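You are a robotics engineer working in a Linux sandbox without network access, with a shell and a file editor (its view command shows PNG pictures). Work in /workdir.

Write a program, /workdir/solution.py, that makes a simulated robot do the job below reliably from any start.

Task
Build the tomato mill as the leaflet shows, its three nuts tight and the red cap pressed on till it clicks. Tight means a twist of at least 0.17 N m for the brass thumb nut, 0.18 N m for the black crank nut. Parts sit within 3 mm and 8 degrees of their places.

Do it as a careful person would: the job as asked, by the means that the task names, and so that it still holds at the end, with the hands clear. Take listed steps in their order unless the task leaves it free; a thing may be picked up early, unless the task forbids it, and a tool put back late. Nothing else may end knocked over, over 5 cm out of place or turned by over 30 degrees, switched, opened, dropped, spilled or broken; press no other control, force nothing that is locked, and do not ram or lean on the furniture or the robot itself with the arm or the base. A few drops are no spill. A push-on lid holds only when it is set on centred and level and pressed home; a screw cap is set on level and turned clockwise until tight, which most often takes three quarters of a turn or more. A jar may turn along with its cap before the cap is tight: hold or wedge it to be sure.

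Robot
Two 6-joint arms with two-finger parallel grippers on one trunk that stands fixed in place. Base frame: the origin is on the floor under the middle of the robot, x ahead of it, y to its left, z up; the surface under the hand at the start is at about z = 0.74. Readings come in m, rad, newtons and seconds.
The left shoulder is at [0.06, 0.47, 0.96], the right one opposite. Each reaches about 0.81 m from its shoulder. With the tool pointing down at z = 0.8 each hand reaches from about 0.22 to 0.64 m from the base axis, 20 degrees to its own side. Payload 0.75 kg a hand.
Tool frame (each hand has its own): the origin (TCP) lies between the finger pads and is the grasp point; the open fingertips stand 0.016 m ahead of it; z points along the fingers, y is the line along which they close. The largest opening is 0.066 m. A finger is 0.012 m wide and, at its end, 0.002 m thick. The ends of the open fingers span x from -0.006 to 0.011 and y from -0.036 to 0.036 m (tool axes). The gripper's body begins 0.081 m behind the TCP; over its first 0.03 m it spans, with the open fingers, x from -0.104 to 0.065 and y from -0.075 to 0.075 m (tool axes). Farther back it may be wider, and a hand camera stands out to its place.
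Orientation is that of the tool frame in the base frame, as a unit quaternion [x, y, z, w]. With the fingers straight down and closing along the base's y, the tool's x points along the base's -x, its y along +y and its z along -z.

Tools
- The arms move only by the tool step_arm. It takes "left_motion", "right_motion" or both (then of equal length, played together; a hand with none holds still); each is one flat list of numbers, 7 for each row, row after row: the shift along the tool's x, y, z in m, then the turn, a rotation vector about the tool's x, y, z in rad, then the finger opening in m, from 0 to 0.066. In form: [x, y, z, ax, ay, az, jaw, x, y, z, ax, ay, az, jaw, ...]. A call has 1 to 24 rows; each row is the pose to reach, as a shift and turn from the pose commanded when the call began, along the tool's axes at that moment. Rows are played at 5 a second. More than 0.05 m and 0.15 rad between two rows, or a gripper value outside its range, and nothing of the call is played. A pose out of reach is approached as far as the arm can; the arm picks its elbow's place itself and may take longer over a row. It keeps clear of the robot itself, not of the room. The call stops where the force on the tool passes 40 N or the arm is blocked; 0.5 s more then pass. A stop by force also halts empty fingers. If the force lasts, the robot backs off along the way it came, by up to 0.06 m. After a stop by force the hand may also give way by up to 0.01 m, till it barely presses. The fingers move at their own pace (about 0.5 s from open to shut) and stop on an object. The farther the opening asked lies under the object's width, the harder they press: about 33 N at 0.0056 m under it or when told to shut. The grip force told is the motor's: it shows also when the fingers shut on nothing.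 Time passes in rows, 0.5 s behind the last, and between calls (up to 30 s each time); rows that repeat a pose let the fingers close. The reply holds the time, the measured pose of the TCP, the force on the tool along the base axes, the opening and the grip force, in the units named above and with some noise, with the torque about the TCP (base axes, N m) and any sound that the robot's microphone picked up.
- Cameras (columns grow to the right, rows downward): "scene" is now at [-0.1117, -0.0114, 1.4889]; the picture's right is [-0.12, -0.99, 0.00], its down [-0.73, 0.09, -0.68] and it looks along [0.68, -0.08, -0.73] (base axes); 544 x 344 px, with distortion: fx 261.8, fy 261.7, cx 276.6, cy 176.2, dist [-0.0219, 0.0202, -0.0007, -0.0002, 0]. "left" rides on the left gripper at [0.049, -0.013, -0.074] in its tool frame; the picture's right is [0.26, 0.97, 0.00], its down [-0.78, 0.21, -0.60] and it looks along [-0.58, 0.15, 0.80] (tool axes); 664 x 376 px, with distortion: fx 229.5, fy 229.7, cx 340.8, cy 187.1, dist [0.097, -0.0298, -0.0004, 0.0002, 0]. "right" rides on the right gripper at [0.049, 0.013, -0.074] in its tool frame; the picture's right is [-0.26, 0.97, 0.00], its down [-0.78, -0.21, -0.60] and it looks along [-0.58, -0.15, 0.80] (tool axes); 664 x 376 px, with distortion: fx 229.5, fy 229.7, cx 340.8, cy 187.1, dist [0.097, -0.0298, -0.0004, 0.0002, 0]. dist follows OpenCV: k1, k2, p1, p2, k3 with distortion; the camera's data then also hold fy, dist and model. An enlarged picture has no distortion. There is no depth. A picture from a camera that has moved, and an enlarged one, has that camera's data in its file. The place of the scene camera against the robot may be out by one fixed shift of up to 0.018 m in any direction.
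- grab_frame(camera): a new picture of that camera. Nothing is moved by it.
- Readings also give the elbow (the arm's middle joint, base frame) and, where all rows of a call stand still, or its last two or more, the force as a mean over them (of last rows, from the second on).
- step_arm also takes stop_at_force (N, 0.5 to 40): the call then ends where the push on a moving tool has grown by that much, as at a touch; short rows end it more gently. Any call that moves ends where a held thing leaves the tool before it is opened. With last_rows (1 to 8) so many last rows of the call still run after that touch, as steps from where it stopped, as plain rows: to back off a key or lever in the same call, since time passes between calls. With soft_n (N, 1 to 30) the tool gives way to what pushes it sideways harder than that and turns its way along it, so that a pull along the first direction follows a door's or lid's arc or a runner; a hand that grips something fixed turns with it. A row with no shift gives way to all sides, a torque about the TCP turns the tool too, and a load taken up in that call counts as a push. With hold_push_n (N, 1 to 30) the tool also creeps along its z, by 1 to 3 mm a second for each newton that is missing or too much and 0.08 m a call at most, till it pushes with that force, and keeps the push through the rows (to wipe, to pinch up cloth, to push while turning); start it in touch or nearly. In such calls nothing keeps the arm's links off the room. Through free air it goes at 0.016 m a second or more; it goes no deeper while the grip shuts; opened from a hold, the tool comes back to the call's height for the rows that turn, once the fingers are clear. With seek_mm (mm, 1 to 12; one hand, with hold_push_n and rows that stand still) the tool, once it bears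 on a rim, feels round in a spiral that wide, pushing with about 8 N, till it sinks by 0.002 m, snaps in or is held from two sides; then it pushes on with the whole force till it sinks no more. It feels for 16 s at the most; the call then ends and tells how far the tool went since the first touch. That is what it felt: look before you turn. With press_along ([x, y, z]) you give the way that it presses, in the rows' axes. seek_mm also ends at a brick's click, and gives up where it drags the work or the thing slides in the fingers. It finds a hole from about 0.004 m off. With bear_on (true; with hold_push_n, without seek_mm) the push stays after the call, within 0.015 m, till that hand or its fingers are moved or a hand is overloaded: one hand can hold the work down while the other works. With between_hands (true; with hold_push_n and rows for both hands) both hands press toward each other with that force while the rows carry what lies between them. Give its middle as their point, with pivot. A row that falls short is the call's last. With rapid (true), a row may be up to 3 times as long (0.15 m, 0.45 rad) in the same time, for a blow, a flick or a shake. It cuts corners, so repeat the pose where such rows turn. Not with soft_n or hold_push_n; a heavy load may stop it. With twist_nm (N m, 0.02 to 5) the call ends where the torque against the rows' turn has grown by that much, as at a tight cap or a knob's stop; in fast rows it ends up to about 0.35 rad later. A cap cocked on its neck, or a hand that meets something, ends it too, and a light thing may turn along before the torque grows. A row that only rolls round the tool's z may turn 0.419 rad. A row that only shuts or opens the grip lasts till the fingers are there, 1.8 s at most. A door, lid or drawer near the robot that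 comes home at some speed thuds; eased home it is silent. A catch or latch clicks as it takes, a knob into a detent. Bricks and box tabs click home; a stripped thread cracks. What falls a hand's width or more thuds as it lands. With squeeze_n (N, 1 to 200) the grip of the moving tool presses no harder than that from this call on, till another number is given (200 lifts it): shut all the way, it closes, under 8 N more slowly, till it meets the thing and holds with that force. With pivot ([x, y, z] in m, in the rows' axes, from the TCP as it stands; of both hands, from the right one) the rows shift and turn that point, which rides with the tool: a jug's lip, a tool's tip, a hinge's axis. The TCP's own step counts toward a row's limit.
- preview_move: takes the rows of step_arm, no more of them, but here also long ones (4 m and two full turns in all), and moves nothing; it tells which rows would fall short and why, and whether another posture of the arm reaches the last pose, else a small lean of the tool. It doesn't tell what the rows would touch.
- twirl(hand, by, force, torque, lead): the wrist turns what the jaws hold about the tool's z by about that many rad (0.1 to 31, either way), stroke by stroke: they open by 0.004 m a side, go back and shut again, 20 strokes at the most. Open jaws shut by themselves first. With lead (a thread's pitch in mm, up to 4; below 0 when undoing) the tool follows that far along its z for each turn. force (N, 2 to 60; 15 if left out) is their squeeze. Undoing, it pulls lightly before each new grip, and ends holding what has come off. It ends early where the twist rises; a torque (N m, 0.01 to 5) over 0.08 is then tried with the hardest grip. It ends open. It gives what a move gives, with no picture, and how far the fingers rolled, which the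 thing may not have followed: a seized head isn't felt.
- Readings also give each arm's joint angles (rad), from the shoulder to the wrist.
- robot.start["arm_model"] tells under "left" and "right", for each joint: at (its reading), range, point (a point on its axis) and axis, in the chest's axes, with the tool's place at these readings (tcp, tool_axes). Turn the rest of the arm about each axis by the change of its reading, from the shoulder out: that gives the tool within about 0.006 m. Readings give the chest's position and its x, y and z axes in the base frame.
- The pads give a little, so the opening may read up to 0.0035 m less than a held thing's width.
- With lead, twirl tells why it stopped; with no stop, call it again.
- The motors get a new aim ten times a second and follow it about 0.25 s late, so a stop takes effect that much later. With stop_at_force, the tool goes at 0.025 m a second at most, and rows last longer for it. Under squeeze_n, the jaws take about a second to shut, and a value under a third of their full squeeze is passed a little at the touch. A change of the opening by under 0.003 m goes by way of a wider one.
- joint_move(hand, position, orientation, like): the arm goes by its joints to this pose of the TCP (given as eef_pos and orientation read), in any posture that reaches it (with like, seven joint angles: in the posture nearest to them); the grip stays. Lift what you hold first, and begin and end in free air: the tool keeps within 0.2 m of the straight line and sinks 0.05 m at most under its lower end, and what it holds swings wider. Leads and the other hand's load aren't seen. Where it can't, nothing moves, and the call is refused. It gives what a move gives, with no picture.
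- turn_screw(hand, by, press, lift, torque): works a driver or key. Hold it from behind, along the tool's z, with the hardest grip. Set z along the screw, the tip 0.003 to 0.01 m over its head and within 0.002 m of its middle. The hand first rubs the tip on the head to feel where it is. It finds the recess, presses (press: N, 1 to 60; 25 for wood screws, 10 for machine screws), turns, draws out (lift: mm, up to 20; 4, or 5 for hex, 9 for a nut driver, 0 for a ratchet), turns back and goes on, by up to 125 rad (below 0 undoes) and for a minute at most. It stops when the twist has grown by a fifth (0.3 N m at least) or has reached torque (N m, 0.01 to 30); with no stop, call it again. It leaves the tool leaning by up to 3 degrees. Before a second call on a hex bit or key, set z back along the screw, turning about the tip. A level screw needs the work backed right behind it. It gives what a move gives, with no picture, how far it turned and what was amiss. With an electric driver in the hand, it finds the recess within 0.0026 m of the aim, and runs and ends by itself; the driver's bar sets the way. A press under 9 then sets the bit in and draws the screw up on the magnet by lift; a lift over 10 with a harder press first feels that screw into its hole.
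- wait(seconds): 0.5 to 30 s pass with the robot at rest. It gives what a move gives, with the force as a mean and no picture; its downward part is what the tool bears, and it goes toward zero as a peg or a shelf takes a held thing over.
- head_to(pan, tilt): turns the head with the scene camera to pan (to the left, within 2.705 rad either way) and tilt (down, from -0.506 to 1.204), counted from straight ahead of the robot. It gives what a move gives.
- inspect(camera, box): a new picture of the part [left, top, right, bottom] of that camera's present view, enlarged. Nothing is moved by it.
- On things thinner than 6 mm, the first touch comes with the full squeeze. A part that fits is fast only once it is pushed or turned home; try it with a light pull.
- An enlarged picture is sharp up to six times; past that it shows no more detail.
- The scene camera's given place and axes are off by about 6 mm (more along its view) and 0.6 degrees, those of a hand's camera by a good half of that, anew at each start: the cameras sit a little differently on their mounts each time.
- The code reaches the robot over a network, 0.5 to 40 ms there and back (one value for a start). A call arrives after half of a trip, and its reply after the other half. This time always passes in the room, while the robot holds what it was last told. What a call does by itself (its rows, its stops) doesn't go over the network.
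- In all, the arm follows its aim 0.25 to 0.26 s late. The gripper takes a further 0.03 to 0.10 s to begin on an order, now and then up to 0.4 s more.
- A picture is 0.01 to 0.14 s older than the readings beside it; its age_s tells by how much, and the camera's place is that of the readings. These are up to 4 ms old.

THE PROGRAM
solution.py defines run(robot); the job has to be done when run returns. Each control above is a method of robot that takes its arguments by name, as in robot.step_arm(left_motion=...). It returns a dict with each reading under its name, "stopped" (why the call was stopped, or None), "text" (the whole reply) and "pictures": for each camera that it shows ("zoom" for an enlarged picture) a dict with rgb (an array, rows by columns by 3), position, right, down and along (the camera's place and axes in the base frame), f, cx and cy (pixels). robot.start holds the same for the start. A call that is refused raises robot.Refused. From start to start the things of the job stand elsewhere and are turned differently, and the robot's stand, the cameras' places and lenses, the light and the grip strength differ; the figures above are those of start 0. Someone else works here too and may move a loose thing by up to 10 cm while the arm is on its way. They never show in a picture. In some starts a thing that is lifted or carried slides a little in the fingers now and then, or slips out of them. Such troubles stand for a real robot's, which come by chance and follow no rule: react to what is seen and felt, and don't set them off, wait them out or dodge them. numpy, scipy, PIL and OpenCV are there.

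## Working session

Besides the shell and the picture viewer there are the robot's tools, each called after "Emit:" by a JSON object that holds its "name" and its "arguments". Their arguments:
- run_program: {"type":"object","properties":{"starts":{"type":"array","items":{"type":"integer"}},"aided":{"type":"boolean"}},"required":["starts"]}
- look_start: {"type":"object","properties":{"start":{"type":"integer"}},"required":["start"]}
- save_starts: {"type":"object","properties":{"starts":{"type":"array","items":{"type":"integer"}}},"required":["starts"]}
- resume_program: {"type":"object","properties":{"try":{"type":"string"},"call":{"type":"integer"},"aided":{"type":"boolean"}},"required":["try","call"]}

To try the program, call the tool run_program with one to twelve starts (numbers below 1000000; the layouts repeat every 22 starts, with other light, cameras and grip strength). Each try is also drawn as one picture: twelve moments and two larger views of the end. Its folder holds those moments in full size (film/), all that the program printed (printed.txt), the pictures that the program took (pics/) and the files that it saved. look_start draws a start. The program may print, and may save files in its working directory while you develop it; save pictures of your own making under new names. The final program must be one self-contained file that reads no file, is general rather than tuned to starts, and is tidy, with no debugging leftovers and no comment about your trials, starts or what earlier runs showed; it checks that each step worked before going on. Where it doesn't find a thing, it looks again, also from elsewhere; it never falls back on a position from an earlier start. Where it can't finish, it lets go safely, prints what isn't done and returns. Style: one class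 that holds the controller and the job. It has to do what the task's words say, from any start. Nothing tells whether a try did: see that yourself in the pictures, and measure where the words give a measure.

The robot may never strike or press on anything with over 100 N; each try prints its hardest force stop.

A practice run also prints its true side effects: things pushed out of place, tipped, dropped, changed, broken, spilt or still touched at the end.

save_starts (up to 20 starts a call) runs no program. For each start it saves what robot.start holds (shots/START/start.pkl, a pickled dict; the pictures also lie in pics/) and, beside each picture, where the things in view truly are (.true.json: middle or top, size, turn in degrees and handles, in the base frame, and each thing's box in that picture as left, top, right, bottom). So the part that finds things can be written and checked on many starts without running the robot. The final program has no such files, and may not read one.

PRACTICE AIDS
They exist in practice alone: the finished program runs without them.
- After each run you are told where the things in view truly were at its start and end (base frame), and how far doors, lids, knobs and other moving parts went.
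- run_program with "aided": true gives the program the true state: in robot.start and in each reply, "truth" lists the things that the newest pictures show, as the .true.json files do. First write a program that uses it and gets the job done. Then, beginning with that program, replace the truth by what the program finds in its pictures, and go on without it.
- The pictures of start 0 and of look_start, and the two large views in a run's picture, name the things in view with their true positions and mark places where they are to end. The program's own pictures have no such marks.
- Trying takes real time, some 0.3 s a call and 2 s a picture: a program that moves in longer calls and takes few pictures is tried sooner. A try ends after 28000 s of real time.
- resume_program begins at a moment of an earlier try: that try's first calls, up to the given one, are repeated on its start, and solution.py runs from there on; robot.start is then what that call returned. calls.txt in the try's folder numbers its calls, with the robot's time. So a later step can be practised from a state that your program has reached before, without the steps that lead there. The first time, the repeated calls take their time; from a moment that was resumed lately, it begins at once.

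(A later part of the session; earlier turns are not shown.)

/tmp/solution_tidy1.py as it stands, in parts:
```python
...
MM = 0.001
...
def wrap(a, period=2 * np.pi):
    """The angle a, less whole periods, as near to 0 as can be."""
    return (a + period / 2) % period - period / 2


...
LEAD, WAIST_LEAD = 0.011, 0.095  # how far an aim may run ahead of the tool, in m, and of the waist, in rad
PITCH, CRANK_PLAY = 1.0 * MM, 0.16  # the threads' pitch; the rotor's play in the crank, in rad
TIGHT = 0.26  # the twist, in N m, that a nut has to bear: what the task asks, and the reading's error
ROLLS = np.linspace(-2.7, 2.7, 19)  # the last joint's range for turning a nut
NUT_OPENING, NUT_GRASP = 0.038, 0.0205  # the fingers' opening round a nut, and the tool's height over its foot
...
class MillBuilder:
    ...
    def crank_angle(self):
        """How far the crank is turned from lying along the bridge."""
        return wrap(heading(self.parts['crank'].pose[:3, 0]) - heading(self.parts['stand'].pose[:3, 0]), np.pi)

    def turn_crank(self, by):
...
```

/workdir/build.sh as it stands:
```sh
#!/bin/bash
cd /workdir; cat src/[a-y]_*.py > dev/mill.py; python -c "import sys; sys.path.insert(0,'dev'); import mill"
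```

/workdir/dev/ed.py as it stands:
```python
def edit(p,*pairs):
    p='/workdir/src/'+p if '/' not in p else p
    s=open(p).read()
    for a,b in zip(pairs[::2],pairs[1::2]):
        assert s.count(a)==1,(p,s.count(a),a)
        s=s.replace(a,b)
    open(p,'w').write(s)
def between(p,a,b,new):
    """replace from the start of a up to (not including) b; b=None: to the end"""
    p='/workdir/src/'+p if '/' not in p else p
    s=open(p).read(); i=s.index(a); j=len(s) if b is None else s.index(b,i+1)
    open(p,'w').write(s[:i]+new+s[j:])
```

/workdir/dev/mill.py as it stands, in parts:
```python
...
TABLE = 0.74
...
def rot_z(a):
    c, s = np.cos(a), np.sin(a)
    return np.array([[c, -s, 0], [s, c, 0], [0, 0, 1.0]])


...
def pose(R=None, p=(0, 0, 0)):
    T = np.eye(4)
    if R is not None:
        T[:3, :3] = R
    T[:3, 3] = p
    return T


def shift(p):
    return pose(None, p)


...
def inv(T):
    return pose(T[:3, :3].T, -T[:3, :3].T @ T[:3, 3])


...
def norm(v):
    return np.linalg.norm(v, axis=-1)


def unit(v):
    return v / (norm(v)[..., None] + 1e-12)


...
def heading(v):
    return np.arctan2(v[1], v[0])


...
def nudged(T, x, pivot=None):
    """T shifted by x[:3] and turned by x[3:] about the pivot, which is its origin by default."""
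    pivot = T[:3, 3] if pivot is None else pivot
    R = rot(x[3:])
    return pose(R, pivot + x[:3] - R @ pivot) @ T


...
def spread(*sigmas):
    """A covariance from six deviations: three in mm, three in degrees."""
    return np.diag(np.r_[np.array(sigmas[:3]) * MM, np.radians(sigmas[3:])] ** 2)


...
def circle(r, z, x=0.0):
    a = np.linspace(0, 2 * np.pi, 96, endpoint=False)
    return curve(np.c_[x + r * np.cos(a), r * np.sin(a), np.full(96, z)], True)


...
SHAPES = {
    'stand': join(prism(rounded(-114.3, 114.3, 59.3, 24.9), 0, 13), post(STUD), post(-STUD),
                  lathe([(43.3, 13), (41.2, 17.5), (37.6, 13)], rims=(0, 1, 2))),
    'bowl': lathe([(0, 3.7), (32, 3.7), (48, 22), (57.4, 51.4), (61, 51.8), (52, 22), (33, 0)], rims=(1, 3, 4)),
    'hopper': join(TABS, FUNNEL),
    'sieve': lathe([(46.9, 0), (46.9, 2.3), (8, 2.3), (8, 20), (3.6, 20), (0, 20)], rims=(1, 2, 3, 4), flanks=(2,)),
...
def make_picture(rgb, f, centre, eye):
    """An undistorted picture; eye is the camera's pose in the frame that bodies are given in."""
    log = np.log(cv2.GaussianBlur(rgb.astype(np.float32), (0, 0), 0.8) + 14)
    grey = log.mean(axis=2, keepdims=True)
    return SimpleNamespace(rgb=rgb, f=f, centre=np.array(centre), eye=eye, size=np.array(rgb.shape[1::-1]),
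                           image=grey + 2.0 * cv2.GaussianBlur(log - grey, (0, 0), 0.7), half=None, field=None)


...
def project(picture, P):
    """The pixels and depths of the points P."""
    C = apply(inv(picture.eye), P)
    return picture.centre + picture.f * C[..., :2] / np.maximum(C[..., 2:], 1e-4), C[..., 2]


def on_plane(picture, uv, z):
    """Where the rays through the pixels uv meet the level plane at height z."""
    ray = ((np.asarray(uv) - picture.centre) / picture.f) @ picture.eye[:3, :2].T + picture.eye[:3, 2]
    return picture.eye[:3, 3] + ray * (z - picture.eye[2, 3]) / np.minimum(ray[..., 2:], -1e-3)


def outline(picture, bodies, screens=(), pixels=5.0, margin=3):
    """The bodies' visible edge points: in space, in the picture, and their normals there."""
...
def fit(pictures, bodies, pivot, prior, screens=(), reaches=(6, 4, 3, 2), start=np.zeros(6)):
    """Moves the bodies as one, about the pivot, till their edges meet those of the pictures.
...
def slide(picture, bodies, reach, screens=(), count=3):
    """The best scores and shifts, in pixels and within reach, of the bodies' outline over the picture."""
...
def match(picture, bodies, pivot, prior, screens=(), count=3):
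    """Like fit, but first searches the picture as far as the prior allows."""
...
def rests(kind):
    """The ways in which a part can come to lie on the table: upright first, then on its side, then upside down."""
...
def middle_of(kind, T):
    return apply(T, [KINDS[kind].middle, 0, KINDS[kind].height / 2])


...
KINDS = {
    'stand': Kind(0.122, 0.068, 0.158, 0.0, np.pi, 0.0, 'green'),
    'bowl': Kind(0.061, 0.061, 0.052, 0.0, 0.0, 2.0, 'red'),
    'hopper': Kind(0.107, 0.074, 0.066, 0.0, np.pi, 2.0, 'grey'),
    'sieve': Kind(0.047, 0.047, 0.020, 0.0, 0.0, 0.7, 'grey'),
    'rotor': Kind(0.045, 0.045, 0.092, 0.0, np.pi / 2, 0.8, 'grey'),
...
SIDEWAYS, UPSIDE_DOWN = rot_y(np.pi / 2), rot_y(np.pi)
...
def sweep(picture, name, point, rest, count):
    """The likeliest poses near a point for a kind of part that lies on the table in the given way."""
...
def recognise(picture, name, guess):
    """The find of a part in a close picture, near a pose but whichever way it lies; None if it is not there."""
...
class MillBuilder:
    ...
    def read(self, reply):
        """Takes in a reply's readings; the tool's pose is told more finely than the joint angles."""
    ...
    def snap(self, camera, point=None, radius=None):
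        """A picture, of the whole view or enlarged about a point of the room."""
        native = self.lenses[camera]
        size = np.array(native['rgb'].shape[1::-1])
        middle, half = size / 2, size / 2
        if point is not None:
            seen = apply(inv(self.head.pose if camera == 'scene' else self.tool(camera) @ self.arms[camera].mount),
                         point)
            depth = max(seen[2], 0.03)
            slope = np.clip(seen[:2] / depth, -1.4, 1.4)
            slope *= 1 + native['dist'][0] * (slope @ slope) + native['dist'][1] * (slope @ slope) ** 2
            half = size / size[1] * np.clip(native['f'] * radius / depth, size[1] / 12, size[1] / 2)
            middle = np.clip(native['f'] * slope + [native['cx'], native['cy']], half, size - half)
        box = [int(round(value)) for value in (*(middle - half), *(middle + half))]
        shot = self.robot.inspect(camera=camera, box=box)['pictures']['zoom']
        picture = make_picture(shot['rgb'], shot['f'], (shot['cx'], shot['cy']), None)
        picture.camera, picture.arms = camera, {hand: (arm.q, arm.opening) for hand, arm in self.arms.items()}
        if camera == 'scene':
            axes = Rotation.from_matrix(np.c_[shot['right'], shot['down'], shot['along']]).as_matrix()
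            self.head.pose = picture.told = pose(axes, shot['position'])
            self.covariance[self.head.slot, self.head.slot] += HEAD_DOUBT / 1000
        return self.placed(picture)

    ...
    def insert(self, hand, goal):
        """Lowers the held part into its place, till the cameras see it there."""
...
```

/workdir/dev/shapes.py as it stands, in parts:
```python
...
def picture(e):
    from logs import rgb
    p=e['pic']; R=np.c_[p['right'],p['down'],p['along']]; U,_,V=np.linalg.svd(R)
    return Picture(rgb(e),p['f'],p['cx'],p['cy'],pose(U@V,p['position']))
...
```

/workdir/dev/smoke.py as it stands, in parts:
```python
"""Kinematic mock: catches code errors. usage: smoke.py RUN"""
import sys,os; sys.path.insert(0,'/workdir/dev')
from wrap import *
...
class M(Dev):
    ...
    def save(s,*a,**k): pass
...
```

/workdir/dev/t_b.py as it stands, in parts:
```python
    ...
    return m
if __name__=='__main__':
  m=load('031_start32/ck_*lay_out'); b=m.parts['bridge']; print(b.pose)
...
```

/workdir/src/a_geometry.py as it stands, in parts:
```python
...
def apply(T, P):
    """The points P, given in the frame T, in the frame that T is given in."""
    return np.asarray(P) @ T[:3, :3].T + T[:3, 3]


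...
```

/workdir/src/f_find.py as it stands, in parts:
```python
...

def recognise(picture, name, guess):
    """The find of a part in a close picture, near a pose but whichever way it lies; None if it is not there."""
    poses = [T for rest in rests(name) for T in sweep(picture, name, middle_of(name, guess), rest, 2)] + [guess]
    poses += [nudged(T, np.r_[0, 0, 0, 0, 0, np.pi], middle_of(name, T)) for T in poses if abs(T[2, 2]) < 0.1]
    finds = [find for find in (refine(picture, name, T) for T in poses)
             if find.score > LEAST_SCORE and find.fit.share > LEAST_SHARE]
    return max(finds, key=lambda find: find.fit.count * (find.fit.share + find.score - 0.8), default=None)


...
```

```bash
cd /workdir; cat > dev/t_bore.py <<'EOF'
import sys, json, glob, time, numpy as np, cv2
sys.path.insert(0,'/workdir/dev')
import mill
from mill import *
from PIL import Image
from multiprocessing import Pool
sel=json.load(open('/tmp/sel93.json'))
UP=[91,153]; FACE=[124]; DOWN=[209,269,323,377,435,488,544,599,653,711,763]
BORE_=circle(3.7,0)
def load(f):
    j=json.load(open(f[:-3]+'json')); rgb=np.array(Image.open(f).convert('RGB'))
    axes=Rotation.from_matrix(np.c_[j['right'],j['down'],j['along']]).as_matrix()
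    p=make_picture(rgb,j['f'],(j['cx'],j['cy']),pose(axes,j['position'])); p.screens=[]
    return p
def job(f):
    n=int(f.split('/')[-1][:3]); p=load(f)
    # red blob
    r=p.rgb.astype(float); m=((r[...,0]+8)/(r[...,1]+8)>1.9).astype(np.uint8)
    k,l,s,c=cv2.connectedComponentsWithStats(m)
    i=1+np.argmin([norm(c[i]-p.size/2)+(1e4 if s[i,4]<2000 else 0) for i in range(1,k)])
    pt=on_plane(p,c[i],TABLE+0.008)
    rest=rests('cap')[0 if n in UP else 2 if n in DOWN else 1]
    best=None
    for T in sweep(p,'cap',pt,rest,3):
        for _ in range(2):
            fo=match(p,[(SHAPES['cap'],T)],T[:3,3],spread(8,8,8,3,3,8),[],2); T=nudged(T,fo.move)
        if best is None or fo.share>best[0]: best=(fo.share,T)
    T=best[1]
    axis=0 if abs(rest[2,2])>0.99 else 2
    L=pose(rot_z(heading(T[:3,axis])-heading(rest[:3,axis])),[*T[:2,3],TABLE])@rest
    p.eye=L@inv(T)@p.eye
    t=time.time(); find=recognise(p,'cap',shift([*L[:2,3],TABLE])); t=time.time()-t
    if find is None: return n,'none',None
    T=find.pose; F=T@pose(UPSIDE_DOWN,KINDS['cap'].height*Z)
    cosv=lambda T: -T[:3,2]@unit(p.eye[:3,3]-T[:3,3])
    facing=max((T,F),key=cosv)
    sc=slide(p,[(BORE_,facing)],4,p.screens,1); sc8=slide(p,[(BORE_,facing)],10,p.screens,1)
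    truth='up' if n in UP else 'down' if n in DOWN else 'side-bore' if n in FACE else 'side-closed'
    im=p.rgb.copy()
    for uv in outline(p,[(SHAPES['cap'],T)])[1]: cv2.circle(im,tuple(int(x) for x in uv),1,(0,255,0),-1)
    c0=project(p,middle_of('cap',T))[0].astype(int)
    im=np.pad(im,((200,200),(200,200),(0,0)))[c0[1]+50:c0[1]+350,c0[0]+50:c0[0]+350].copy()
    cv2.putText(im,str(n),(5,20),0,0.7,(0,0,0),2)
    return n,'%-11s cal %.2f found zz %.2f facing %s cos %.2f share %.2f score %.2f bore %.2f %.2f t %.1f'%(truth,best[0],T[2,2],facing is T,cosv(facing),find.fit.share,find.score,sc[0][0] if sc else -1,sc8[0][0] if sc8 else -1,t),im
if __name__=='__main__':
    res=Pool(2).map(job,sel)
    for n,s,_ in res: print(n,s)
    ims=[im for _,_,im in res if im is not None]
    ims+=[np.zeros_like(ims[0])]*(-len(ims)%7)
    Image.fromarray(np.vstack([np.hstack(ims[i:i+7]) for i in range(0,len(ims),7)])).save('/workdir/v/bore.png')
EOF
time python dev/t_bore.py
```

```text
91 up          cal 0.87 found zz -1.00 facing True cos 0.63 share 0.81 score 0.71 bore 0.02 0.20 t 1.1
124 side-bore   cal 0.95 found zz -0.00 facing True cos 0.80 share 0.91 score 0.81 bore 0.69 0.69 t 1.1
153 up          cal 0.82 found zz -1.00 facing True cos 0.62 share 0.84 score 0.75 bore 0.43 0.44 t 1.1
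181 side-closed cal 0.84 found zz -0.01 facing True cos 0.74 share 0.72 score 0.68 bore 0.01 0.07 t 1.0
209 down        cal 0.95 found zz -1.00 facing True cos 0.63 share 0.95 score 0.84 bore 0.86 0.86 t 1.0
238 side-closed cal 0.82 found zz 0.04 facing True cos 0.50 share 0.80 score 0.62 bore 0.05 0.22 t 1.0
269 down        cal 0.96 found zz -1.00 facing True cos 0.64 share 0.96 score 0.84 bore 0.89 0.89 t 1.0
296 side-closed cal 0.85 found zz 0.04 facing True cos 0.51 share 0.80 score 0.62 bore 0.07 0.22 t 1.0
323 down        cal 0.95 found zz -1.00 facing True cos 0.64 share 0.95 score 0.84 bore 0.89 0.89 t 1.0
350 side-closed cal 0.86 found zz 0.04 facing True cos 0.50 share 0.77 score 0.61 bore 0.06 0.21 t 1.0
377 down        cal 0.93 found zz -1.00 facing True cos 0.64 share 0.93 score 0.85 bore 0.90 0.90 t 1.0
408 side-closed cal 0.84 found zz 0.04 facing True cos 0.50 share 0.80 score 0.61 bore 0.06 0.22 t 1.0
435 down        cal 0.93 found zz -1.00 facing True cos 0.64 share 0.91 score 0.82 bore 0.80 0.80 t 1.0
461 side-closed cal 0.86 found zz 0.04 facing True cos 0.50 share 0.77 score 0.61 bore 0.07 0.23 t 1.0
488 down        cal 0.93 found zz -1.00 facing True cos 0.63 share 0.93 score 0.84 bore 0.89 0.89 t 1.0
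514 side-closed cal 0.82 found zz 0.04 facing True cos 0.50 share 0.78 score 0.61 bore 0.05 0.22 t 1.0
544 down        cal 0.89 found zz -1.00 facing True cos 0.64 share 0.87 score 0.81 bore 0.80 0.80 t 1.0
571 side-closed cal 0.82 found zz 0.04 facing True cos 0.50 share 0.80 score 0.62 bore 0.06 0.22 t 1.0
599 down        cal 0.89 found zz -1.00 facing True cos 0.64 share 0.90 score 0.82 bore 0.82 0.82 t 1.0
626 side-closed cal 0.81 found zz 0.04 facing True cos 0.50 share 0.78 score 0.62 bore 0.05 0.24 t 1.0
653 down        cal 0.90 found zz -1.00 facing True cos 0.64 share 0.90 score 0.82 bore 0.80 0.80 t 1.0
684 side-closed cal 0.81 found zz 0.04 facing True cos 0.50 share 0.77 score 0.61 bore 0.06 0.22 t 0.9
711 down        cal 0.94 found zz -1.00 facing True cos 0.63 share 0.93 score 0.84 bore 0.90 0.90 t 0.9
736 side-closed cal 0.84 found zz 0.04 facing True cos 0.50 share 0.79 score 0.62 bore 0.07 0.22 t 1.0
763 down        cal 0.94 found zz -1.00 facing True cos 0.63 share 0.94 score 0.84 bore 0.89 0.89 t 1.0
789 side-closed cal 0.89 found zz 0.00 facing True cos 0.62 share 0.74 score 0.65 bore 0.01 0.18 t 0.9
real	0m23.589s
user	0m41.733s
sys	0m0.298s
```

View /workdir/v/bore.png

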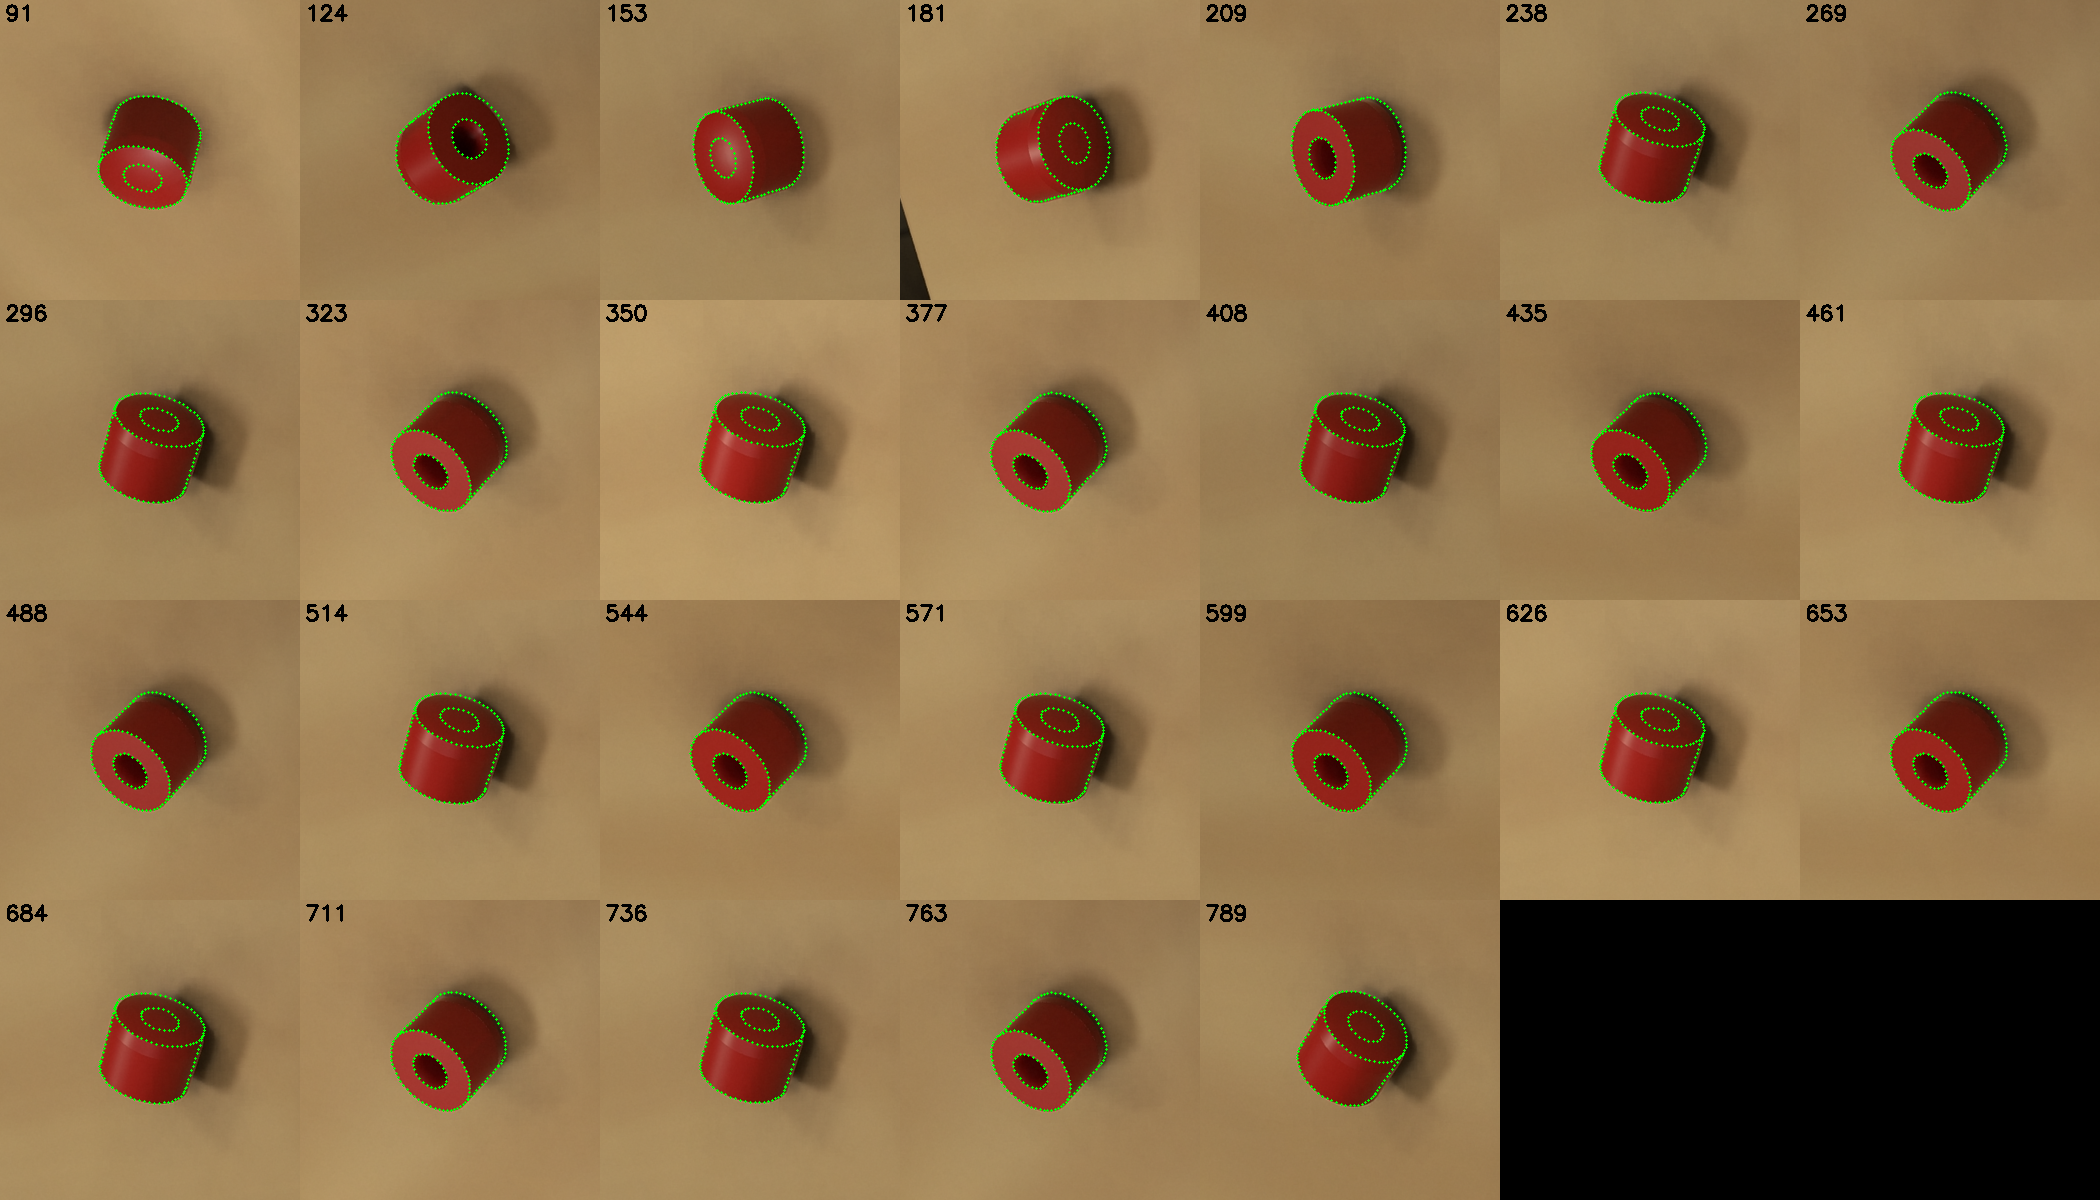

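```bash
cd /workdir; cp -r src /tmp/src_bak13; python - <<'EOF'
import sys; sys.path.insert(0,'dev')
from ed import edit
edit('src/f_find.py',
'''def recognise(picture, name, guess):''',
'''def cap_end(picture, T, guess):
    """The cap's pose, whose outline fits either way round: the end that is dark in its middle is the open one."""
    sight = unit(picture.eye[:3, 3] - middle_of('cap', T))
    facing, averted = sorted([T, T @ pose(UPSIDE_DOWN, KINDS['cap'].height * Z)], key=lambda way: way[:3, 2] @ sight)
    if averted[:3, 2] @ sight < 0.2:
        return max(facing, averted, key=lambda way: way[:3, 2] @ guess[:3, 2])
    rings = np.array([circle(r, 0).curves[0][0] for r in (2, 6)])
    uv = project(picture, apply(facing, rings))[0].astype(np.float32)
    middle, face = np.median(cv2.remap(picture.image, uv, None, cv2.INTER_LINEAR).mean(axis=2), axis=1)
    return facing if middle < face - 0.15 else averted


def recognise(picture, name, guess):''',
'''    return max(finds, key=lambda find: find.fit.count * (find.fit.share + find.score - 0.8), default=None)
''',
'''    best = max(finds, key=lambda find: find.fit.count * (find.fit.share + find.score - 0.8), default=None)
    return best._replace(pose=cap_end(picture, best.pose, guess)) if best and name == 'cap' else best
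''')
EOF
./build.sh; sed -i "s|    truth='up' if|    rings=np.array([circle(r,0).curves[0][0] for r in (2,6)]); uv=project(p,apply(facing,rings))[0].astype(np.float32); mf=np.median(cv2.remap(p.image,uv,None,cv2.INTER_LINEAR).mean(axis=2),axis=1); t=mf[0]-mf[1]\n    truth='up' if|; s|t %.1f'|dark %.2f'|" dev/t_bore.py; python dev/t_bore.py; grep -n "def apply" -A4 src/a_geometry.py
```

```text
91 up          cal 0.87 found zz 1.00 facing False cos 0.63 share 0.81 score 0.71 bore 0.02 0.20 dark 0.07
124 side-bore   cal 0.95 found zz -0.00 facing True cos 0.80 share 0.91 score 0.81 bore 0.69 0.69 dark -0.58
153 up          cal 0.82 found zz 1.00 facing False cos 0.62 share 0.84 score 0.75 bore 0.43 0.44 dark 0.36
181 side-closed cal 0.84 found zz 0.01 facing False cos 0.74 share 0.72 score 0.68 bore 0.01 0.07 dark -0.03
209 down        cal 0.95 found zz -1.00 facing True cos 0.63 share 0.95 score 0.84 bore 0.86 0.86 dark -0.91
238 side-closed cal 0.82 found zz -0.04 facing False cos 0.50 share 0.80 score 0.62 bore 0.05 0.22 dark -0.03
269 down        cal 0.96 found zz -1.00 facing True cos 0.64 share 0.96 score 0.84 bore 0.89 0.89 dark -1.09
296 side-closed cal 0.85 found zz -0.04 facing False cos 0.51 share 0.80 score 0.62 bore 0.07 0.22 dark -0.03
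323 down        cal 0.95 found zz -1.00 facing True cos 0.64 share 0.95 score 0.84 bore 0.89 0.89 dark -1.12
350 side-closed cal 0.86 found zz -0.04 facing False cos 0.50 share 0.77 score 0.61 bore 0.06 0.21 dark -0.03
377 down        cal 0.93 found zz -1.00 facing True cos 0.64 share 0.93 score 0.85 bore 0.90 0.90 dark -1.08
408 side-closed cal 0.84 found zz -0.04 facing False cos 0.50 share 0.80 score 0.61 bore 0.06 0.22 dark -0.02
435 down        cal 0.93 found zz -1.00 facing True cos 0.64 share 0.91 score 0.82 bore 0.80 0.80 dark -0.85
461 side-closed cal 0.86 found zz -0.04 facing False cos 0.50 share 0.77 score 0.61 bore 0.07 0.23 dark -0.03
488 down        cal 0.93 found zz -1.00 facing True cos 0.63 share 0.93 score 0.84 bore 0.89 0.89 dark -1.10
514 side-closed cal 0.82 found zz -0.04 facing False cos 0.50 share 0.78 score 0.61 bore 0.05 0.22 dark -0.02
544 down        cal 0.89 found zz -1.00 facing True cos 0.64 share 0.87 score 0.81 bore 0.80 0.80 dark -0.85
571 side-closed cal 0.82 found zz -0.04 facing False cos 0.50 share 0.80 score 0.62 bore 0.06 0.22 dark -0.03
599 down        cal 0.89 found zz -1.00 facing True cos 0.64 share 0.90 score 0.82 bore 0.82 0.82 dark -0.83
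626 side-closed cal 0.81 found zz -0.04 facing False cos 0.50 share 0.78 score 0.62 bore 0.05 0.24 dark -0.03
653 down        cal 0.90 found zz -1.00 facing True cos 0.64 share 0.90 score 0.82 bore 0.80 0.80 dark -0.83
684 side-closed cal 0.81 found zz -0.04 facing False cos 0.50 share 0.77 score 0.61 bore 0.06 0.22 dark -0.03
711 down        cal 0.94 found zz -1.00 facing True cos 0.63 share 0.93 score 0.84 bore 0.90 0.90 dark -1.13
736 side-closed cal 0.84 found zz -0.04 facing False cos 0.50 share 0.79 score 0.62 bore 0.07 0.22 dark -0.02
763 down        cal 0.94 found zz -1.00 facing True cos 0.63 share 0.94 score 0.84 bore 0.89 0.89 dark -1.10
789 side-closed cal 0.89 found zz -0.00 facing False cos 0.62 share 0.74 score 0.65 bore 0.01 0.18 dark -0.03
68:def apply(T, P):
69-    """The points P, given in the frame T, in the frame that T is given in."""
70-    return np.asarray(P) @ T[:3, :3].T + T[:3, 3]
71-
72-
```

```bash
cd /workdir; python - <<'EOF'
import sys; sys.path.insert(0,'dev')
from ed import edit
edit('src/f_find.py','face - 0.15 else','face - 0.25 else')
edit('src/e_tables.py',
'''PITCH, CRANK_PLAY = 1.0 * MM, 0.16  # the threads' pitch; the rotor's play in the crank, in rad
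''','''PITCH, CRANK_PLAY = 1.0 * MM, 0.16  # the threads' pitch; the rotor's play in the crank, in rad
ROTOR_LAG = 0.06  # how far the black nut draws the rotor clockwise in the crank, in rad
''')
edit('src/m_job.py',
'''        """How far the crank is turned from lying along the bridge."""
        return wrap(heading(self.parts['crank'].pose[:3, 0]) - heading(self.parts['stand'].pose[:3, 0]), np.pi)
''','''        """How far crank and rotor are turned, in the mean, from lying along the bridge."""
        mean = heading(self.parts['crank'].pose[:3, 0]) - ROTOR_LAG / 2
        return wrap(mean - heading(self.parts['stand'].pose[:3, 0]), np.pi)
''')
EOF
./build.sh; grep -n "crank_angle\|CRANK_PLAY" src/*.py; awk 'length>120' dev/mill.py | wc -l; python -m pyflakes dev/mill.py 2>&1 | head; (time python dev/smoke.py 036_start50 2>&1 | tail -5) & (python dev/smoke.py 036_start50 x 2>&1 | tail -8); wait; diff /tmp/solution_tidy1.py dev/mill.py
```

```text
src/e_tables.py:80:PITCH, CRANK_PLAY = 1.0 * MM, 0.16  # the threads' pitch; the rotor's play in the crank, in rad
src/k_hands.py:287:        self.roll(hand, roll - 2.5 * CRANK_PLAY, 0, 0.2)
src/k_hands.py:288:        self.roll(hand, roll - 1.7 * CRANK_PLAY, 0)
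src/k_hands.py:296:            self.roll(hand, rolls[0] + 2.5 * CRANK_PLAY * stilled, NUT_OPENING)
src/m_job.py:138:    def crank_angle(self):
src/m_job.py:153:        goal = shift((rot_z(np.clip(-self.crank_angle(), -0.4, 0.4)) - np.eye(3)) @ (pin - hub)) @ start
src/m_job.py:169:            if abs(self.crank_angle()) < 0.05 + 0.01 * tries:
src/m_job.py:171:            self.turn_crank(np.clip(-self.crank_angle(), -0.4, 0.4))
0
python3.13: No module named pyflakes
036_start50 6 [] 649 987 s cpu 15 moves 4 drags 3 stand [ 0.38 -0.03] 138 inland 0.126
first brass nut [-0.    0.   -1.    0.75] [0.   0.   1.   0.74] 12.524662747
cap [-0.    0.   -1.    0.75] [0.   0.   1.   0.74] 9.945820766999999
black nut [-0.    0.   -1.    0.75] [0.   0.   1.   0.74] 9.473909487
grip [-1.    0.    0.    0.75] [0.   0.   1.   0.74] 1.595459550000001
crank no topple
rotor [-0.86  0.38 -0.34  0.78] [0.   0.   1.   0.74] 0.8205385900000053
780a781
> ROTOR_LAG = 0.06  # how far the black nut draws the rotor clockwise in the crank, in rad
906a908,919
> def cap_end(picture, T, guess):
>     """The cap's pose, whose outline fits either way round: the end that is dark in its middle is the open one."""
>     sight = unit(picture.eye[:3, 3] - middle_of('cap', T))
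>     facing, averted = sorted([T, T @ pose(UPSIDE_DOWN, KINDS['cap'].height * Z)], key=lambda way: way[:3, 2] @ sight)
>     if averted[:3, 2] @ sight < 0.2:
>         return max(facing, averted, key=lambda way: way[:3, 2] @ guess[:3, 2])
>     rings = np.array([circle(r, 0).curves[0][0] for r in (2, 6)])
>     uv = project(picture, apply(facing, rings))[0].astype(np.float32)
>     middle, face = np.median(cv2.remap(picture.image, uv, None, cv2.INTER_LINEAR).mean(axis=2), axis=1)
>     return facing if middle < face - 0.25 else averted
> 
> 
913c926,927
<     return max(finds, key=lambda find: find.fit.count * (find.fit.share + find.score - 0.8), default=None)
---
>     best = max(finds, key=lambda find: find.fit.count * (find.fit.share + find.score - 0.8), default=None)
>     return best._replace(pose=cap_end(picture, best.pose, guess)) if best and name == 'cap' else best
2446,2447c2460,2462
<         """How far the crank is turned from lying along the bridge."""
<         return wrap(heading(self.parts['crank'].pose[:3, 0]) - heading(self.parts['stand'].pose[:3, 0]), np.pi)
---
>         """How far crank and rotor are turned, in the mean, from lying along the bridge."""
>         mean = heading(self.parts['crank'].pose[:3, 0]) - ROTOR_LAG / 2
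>         return wrap(mean - heading(self.parts['stand'].pose[:3, 0]), np.pi)
real	0m14.626s
user	0m14.272s
sys	0m0.310s
```

```bash
cd /workdir; cp dev/mill.py solution.py; cp solution.py /tmp/solution_tidy2.py; python -c "import ast;ast.parse(open('solution.py').read())"; wc -l solution.py
```

```text
2608 solution.py
```

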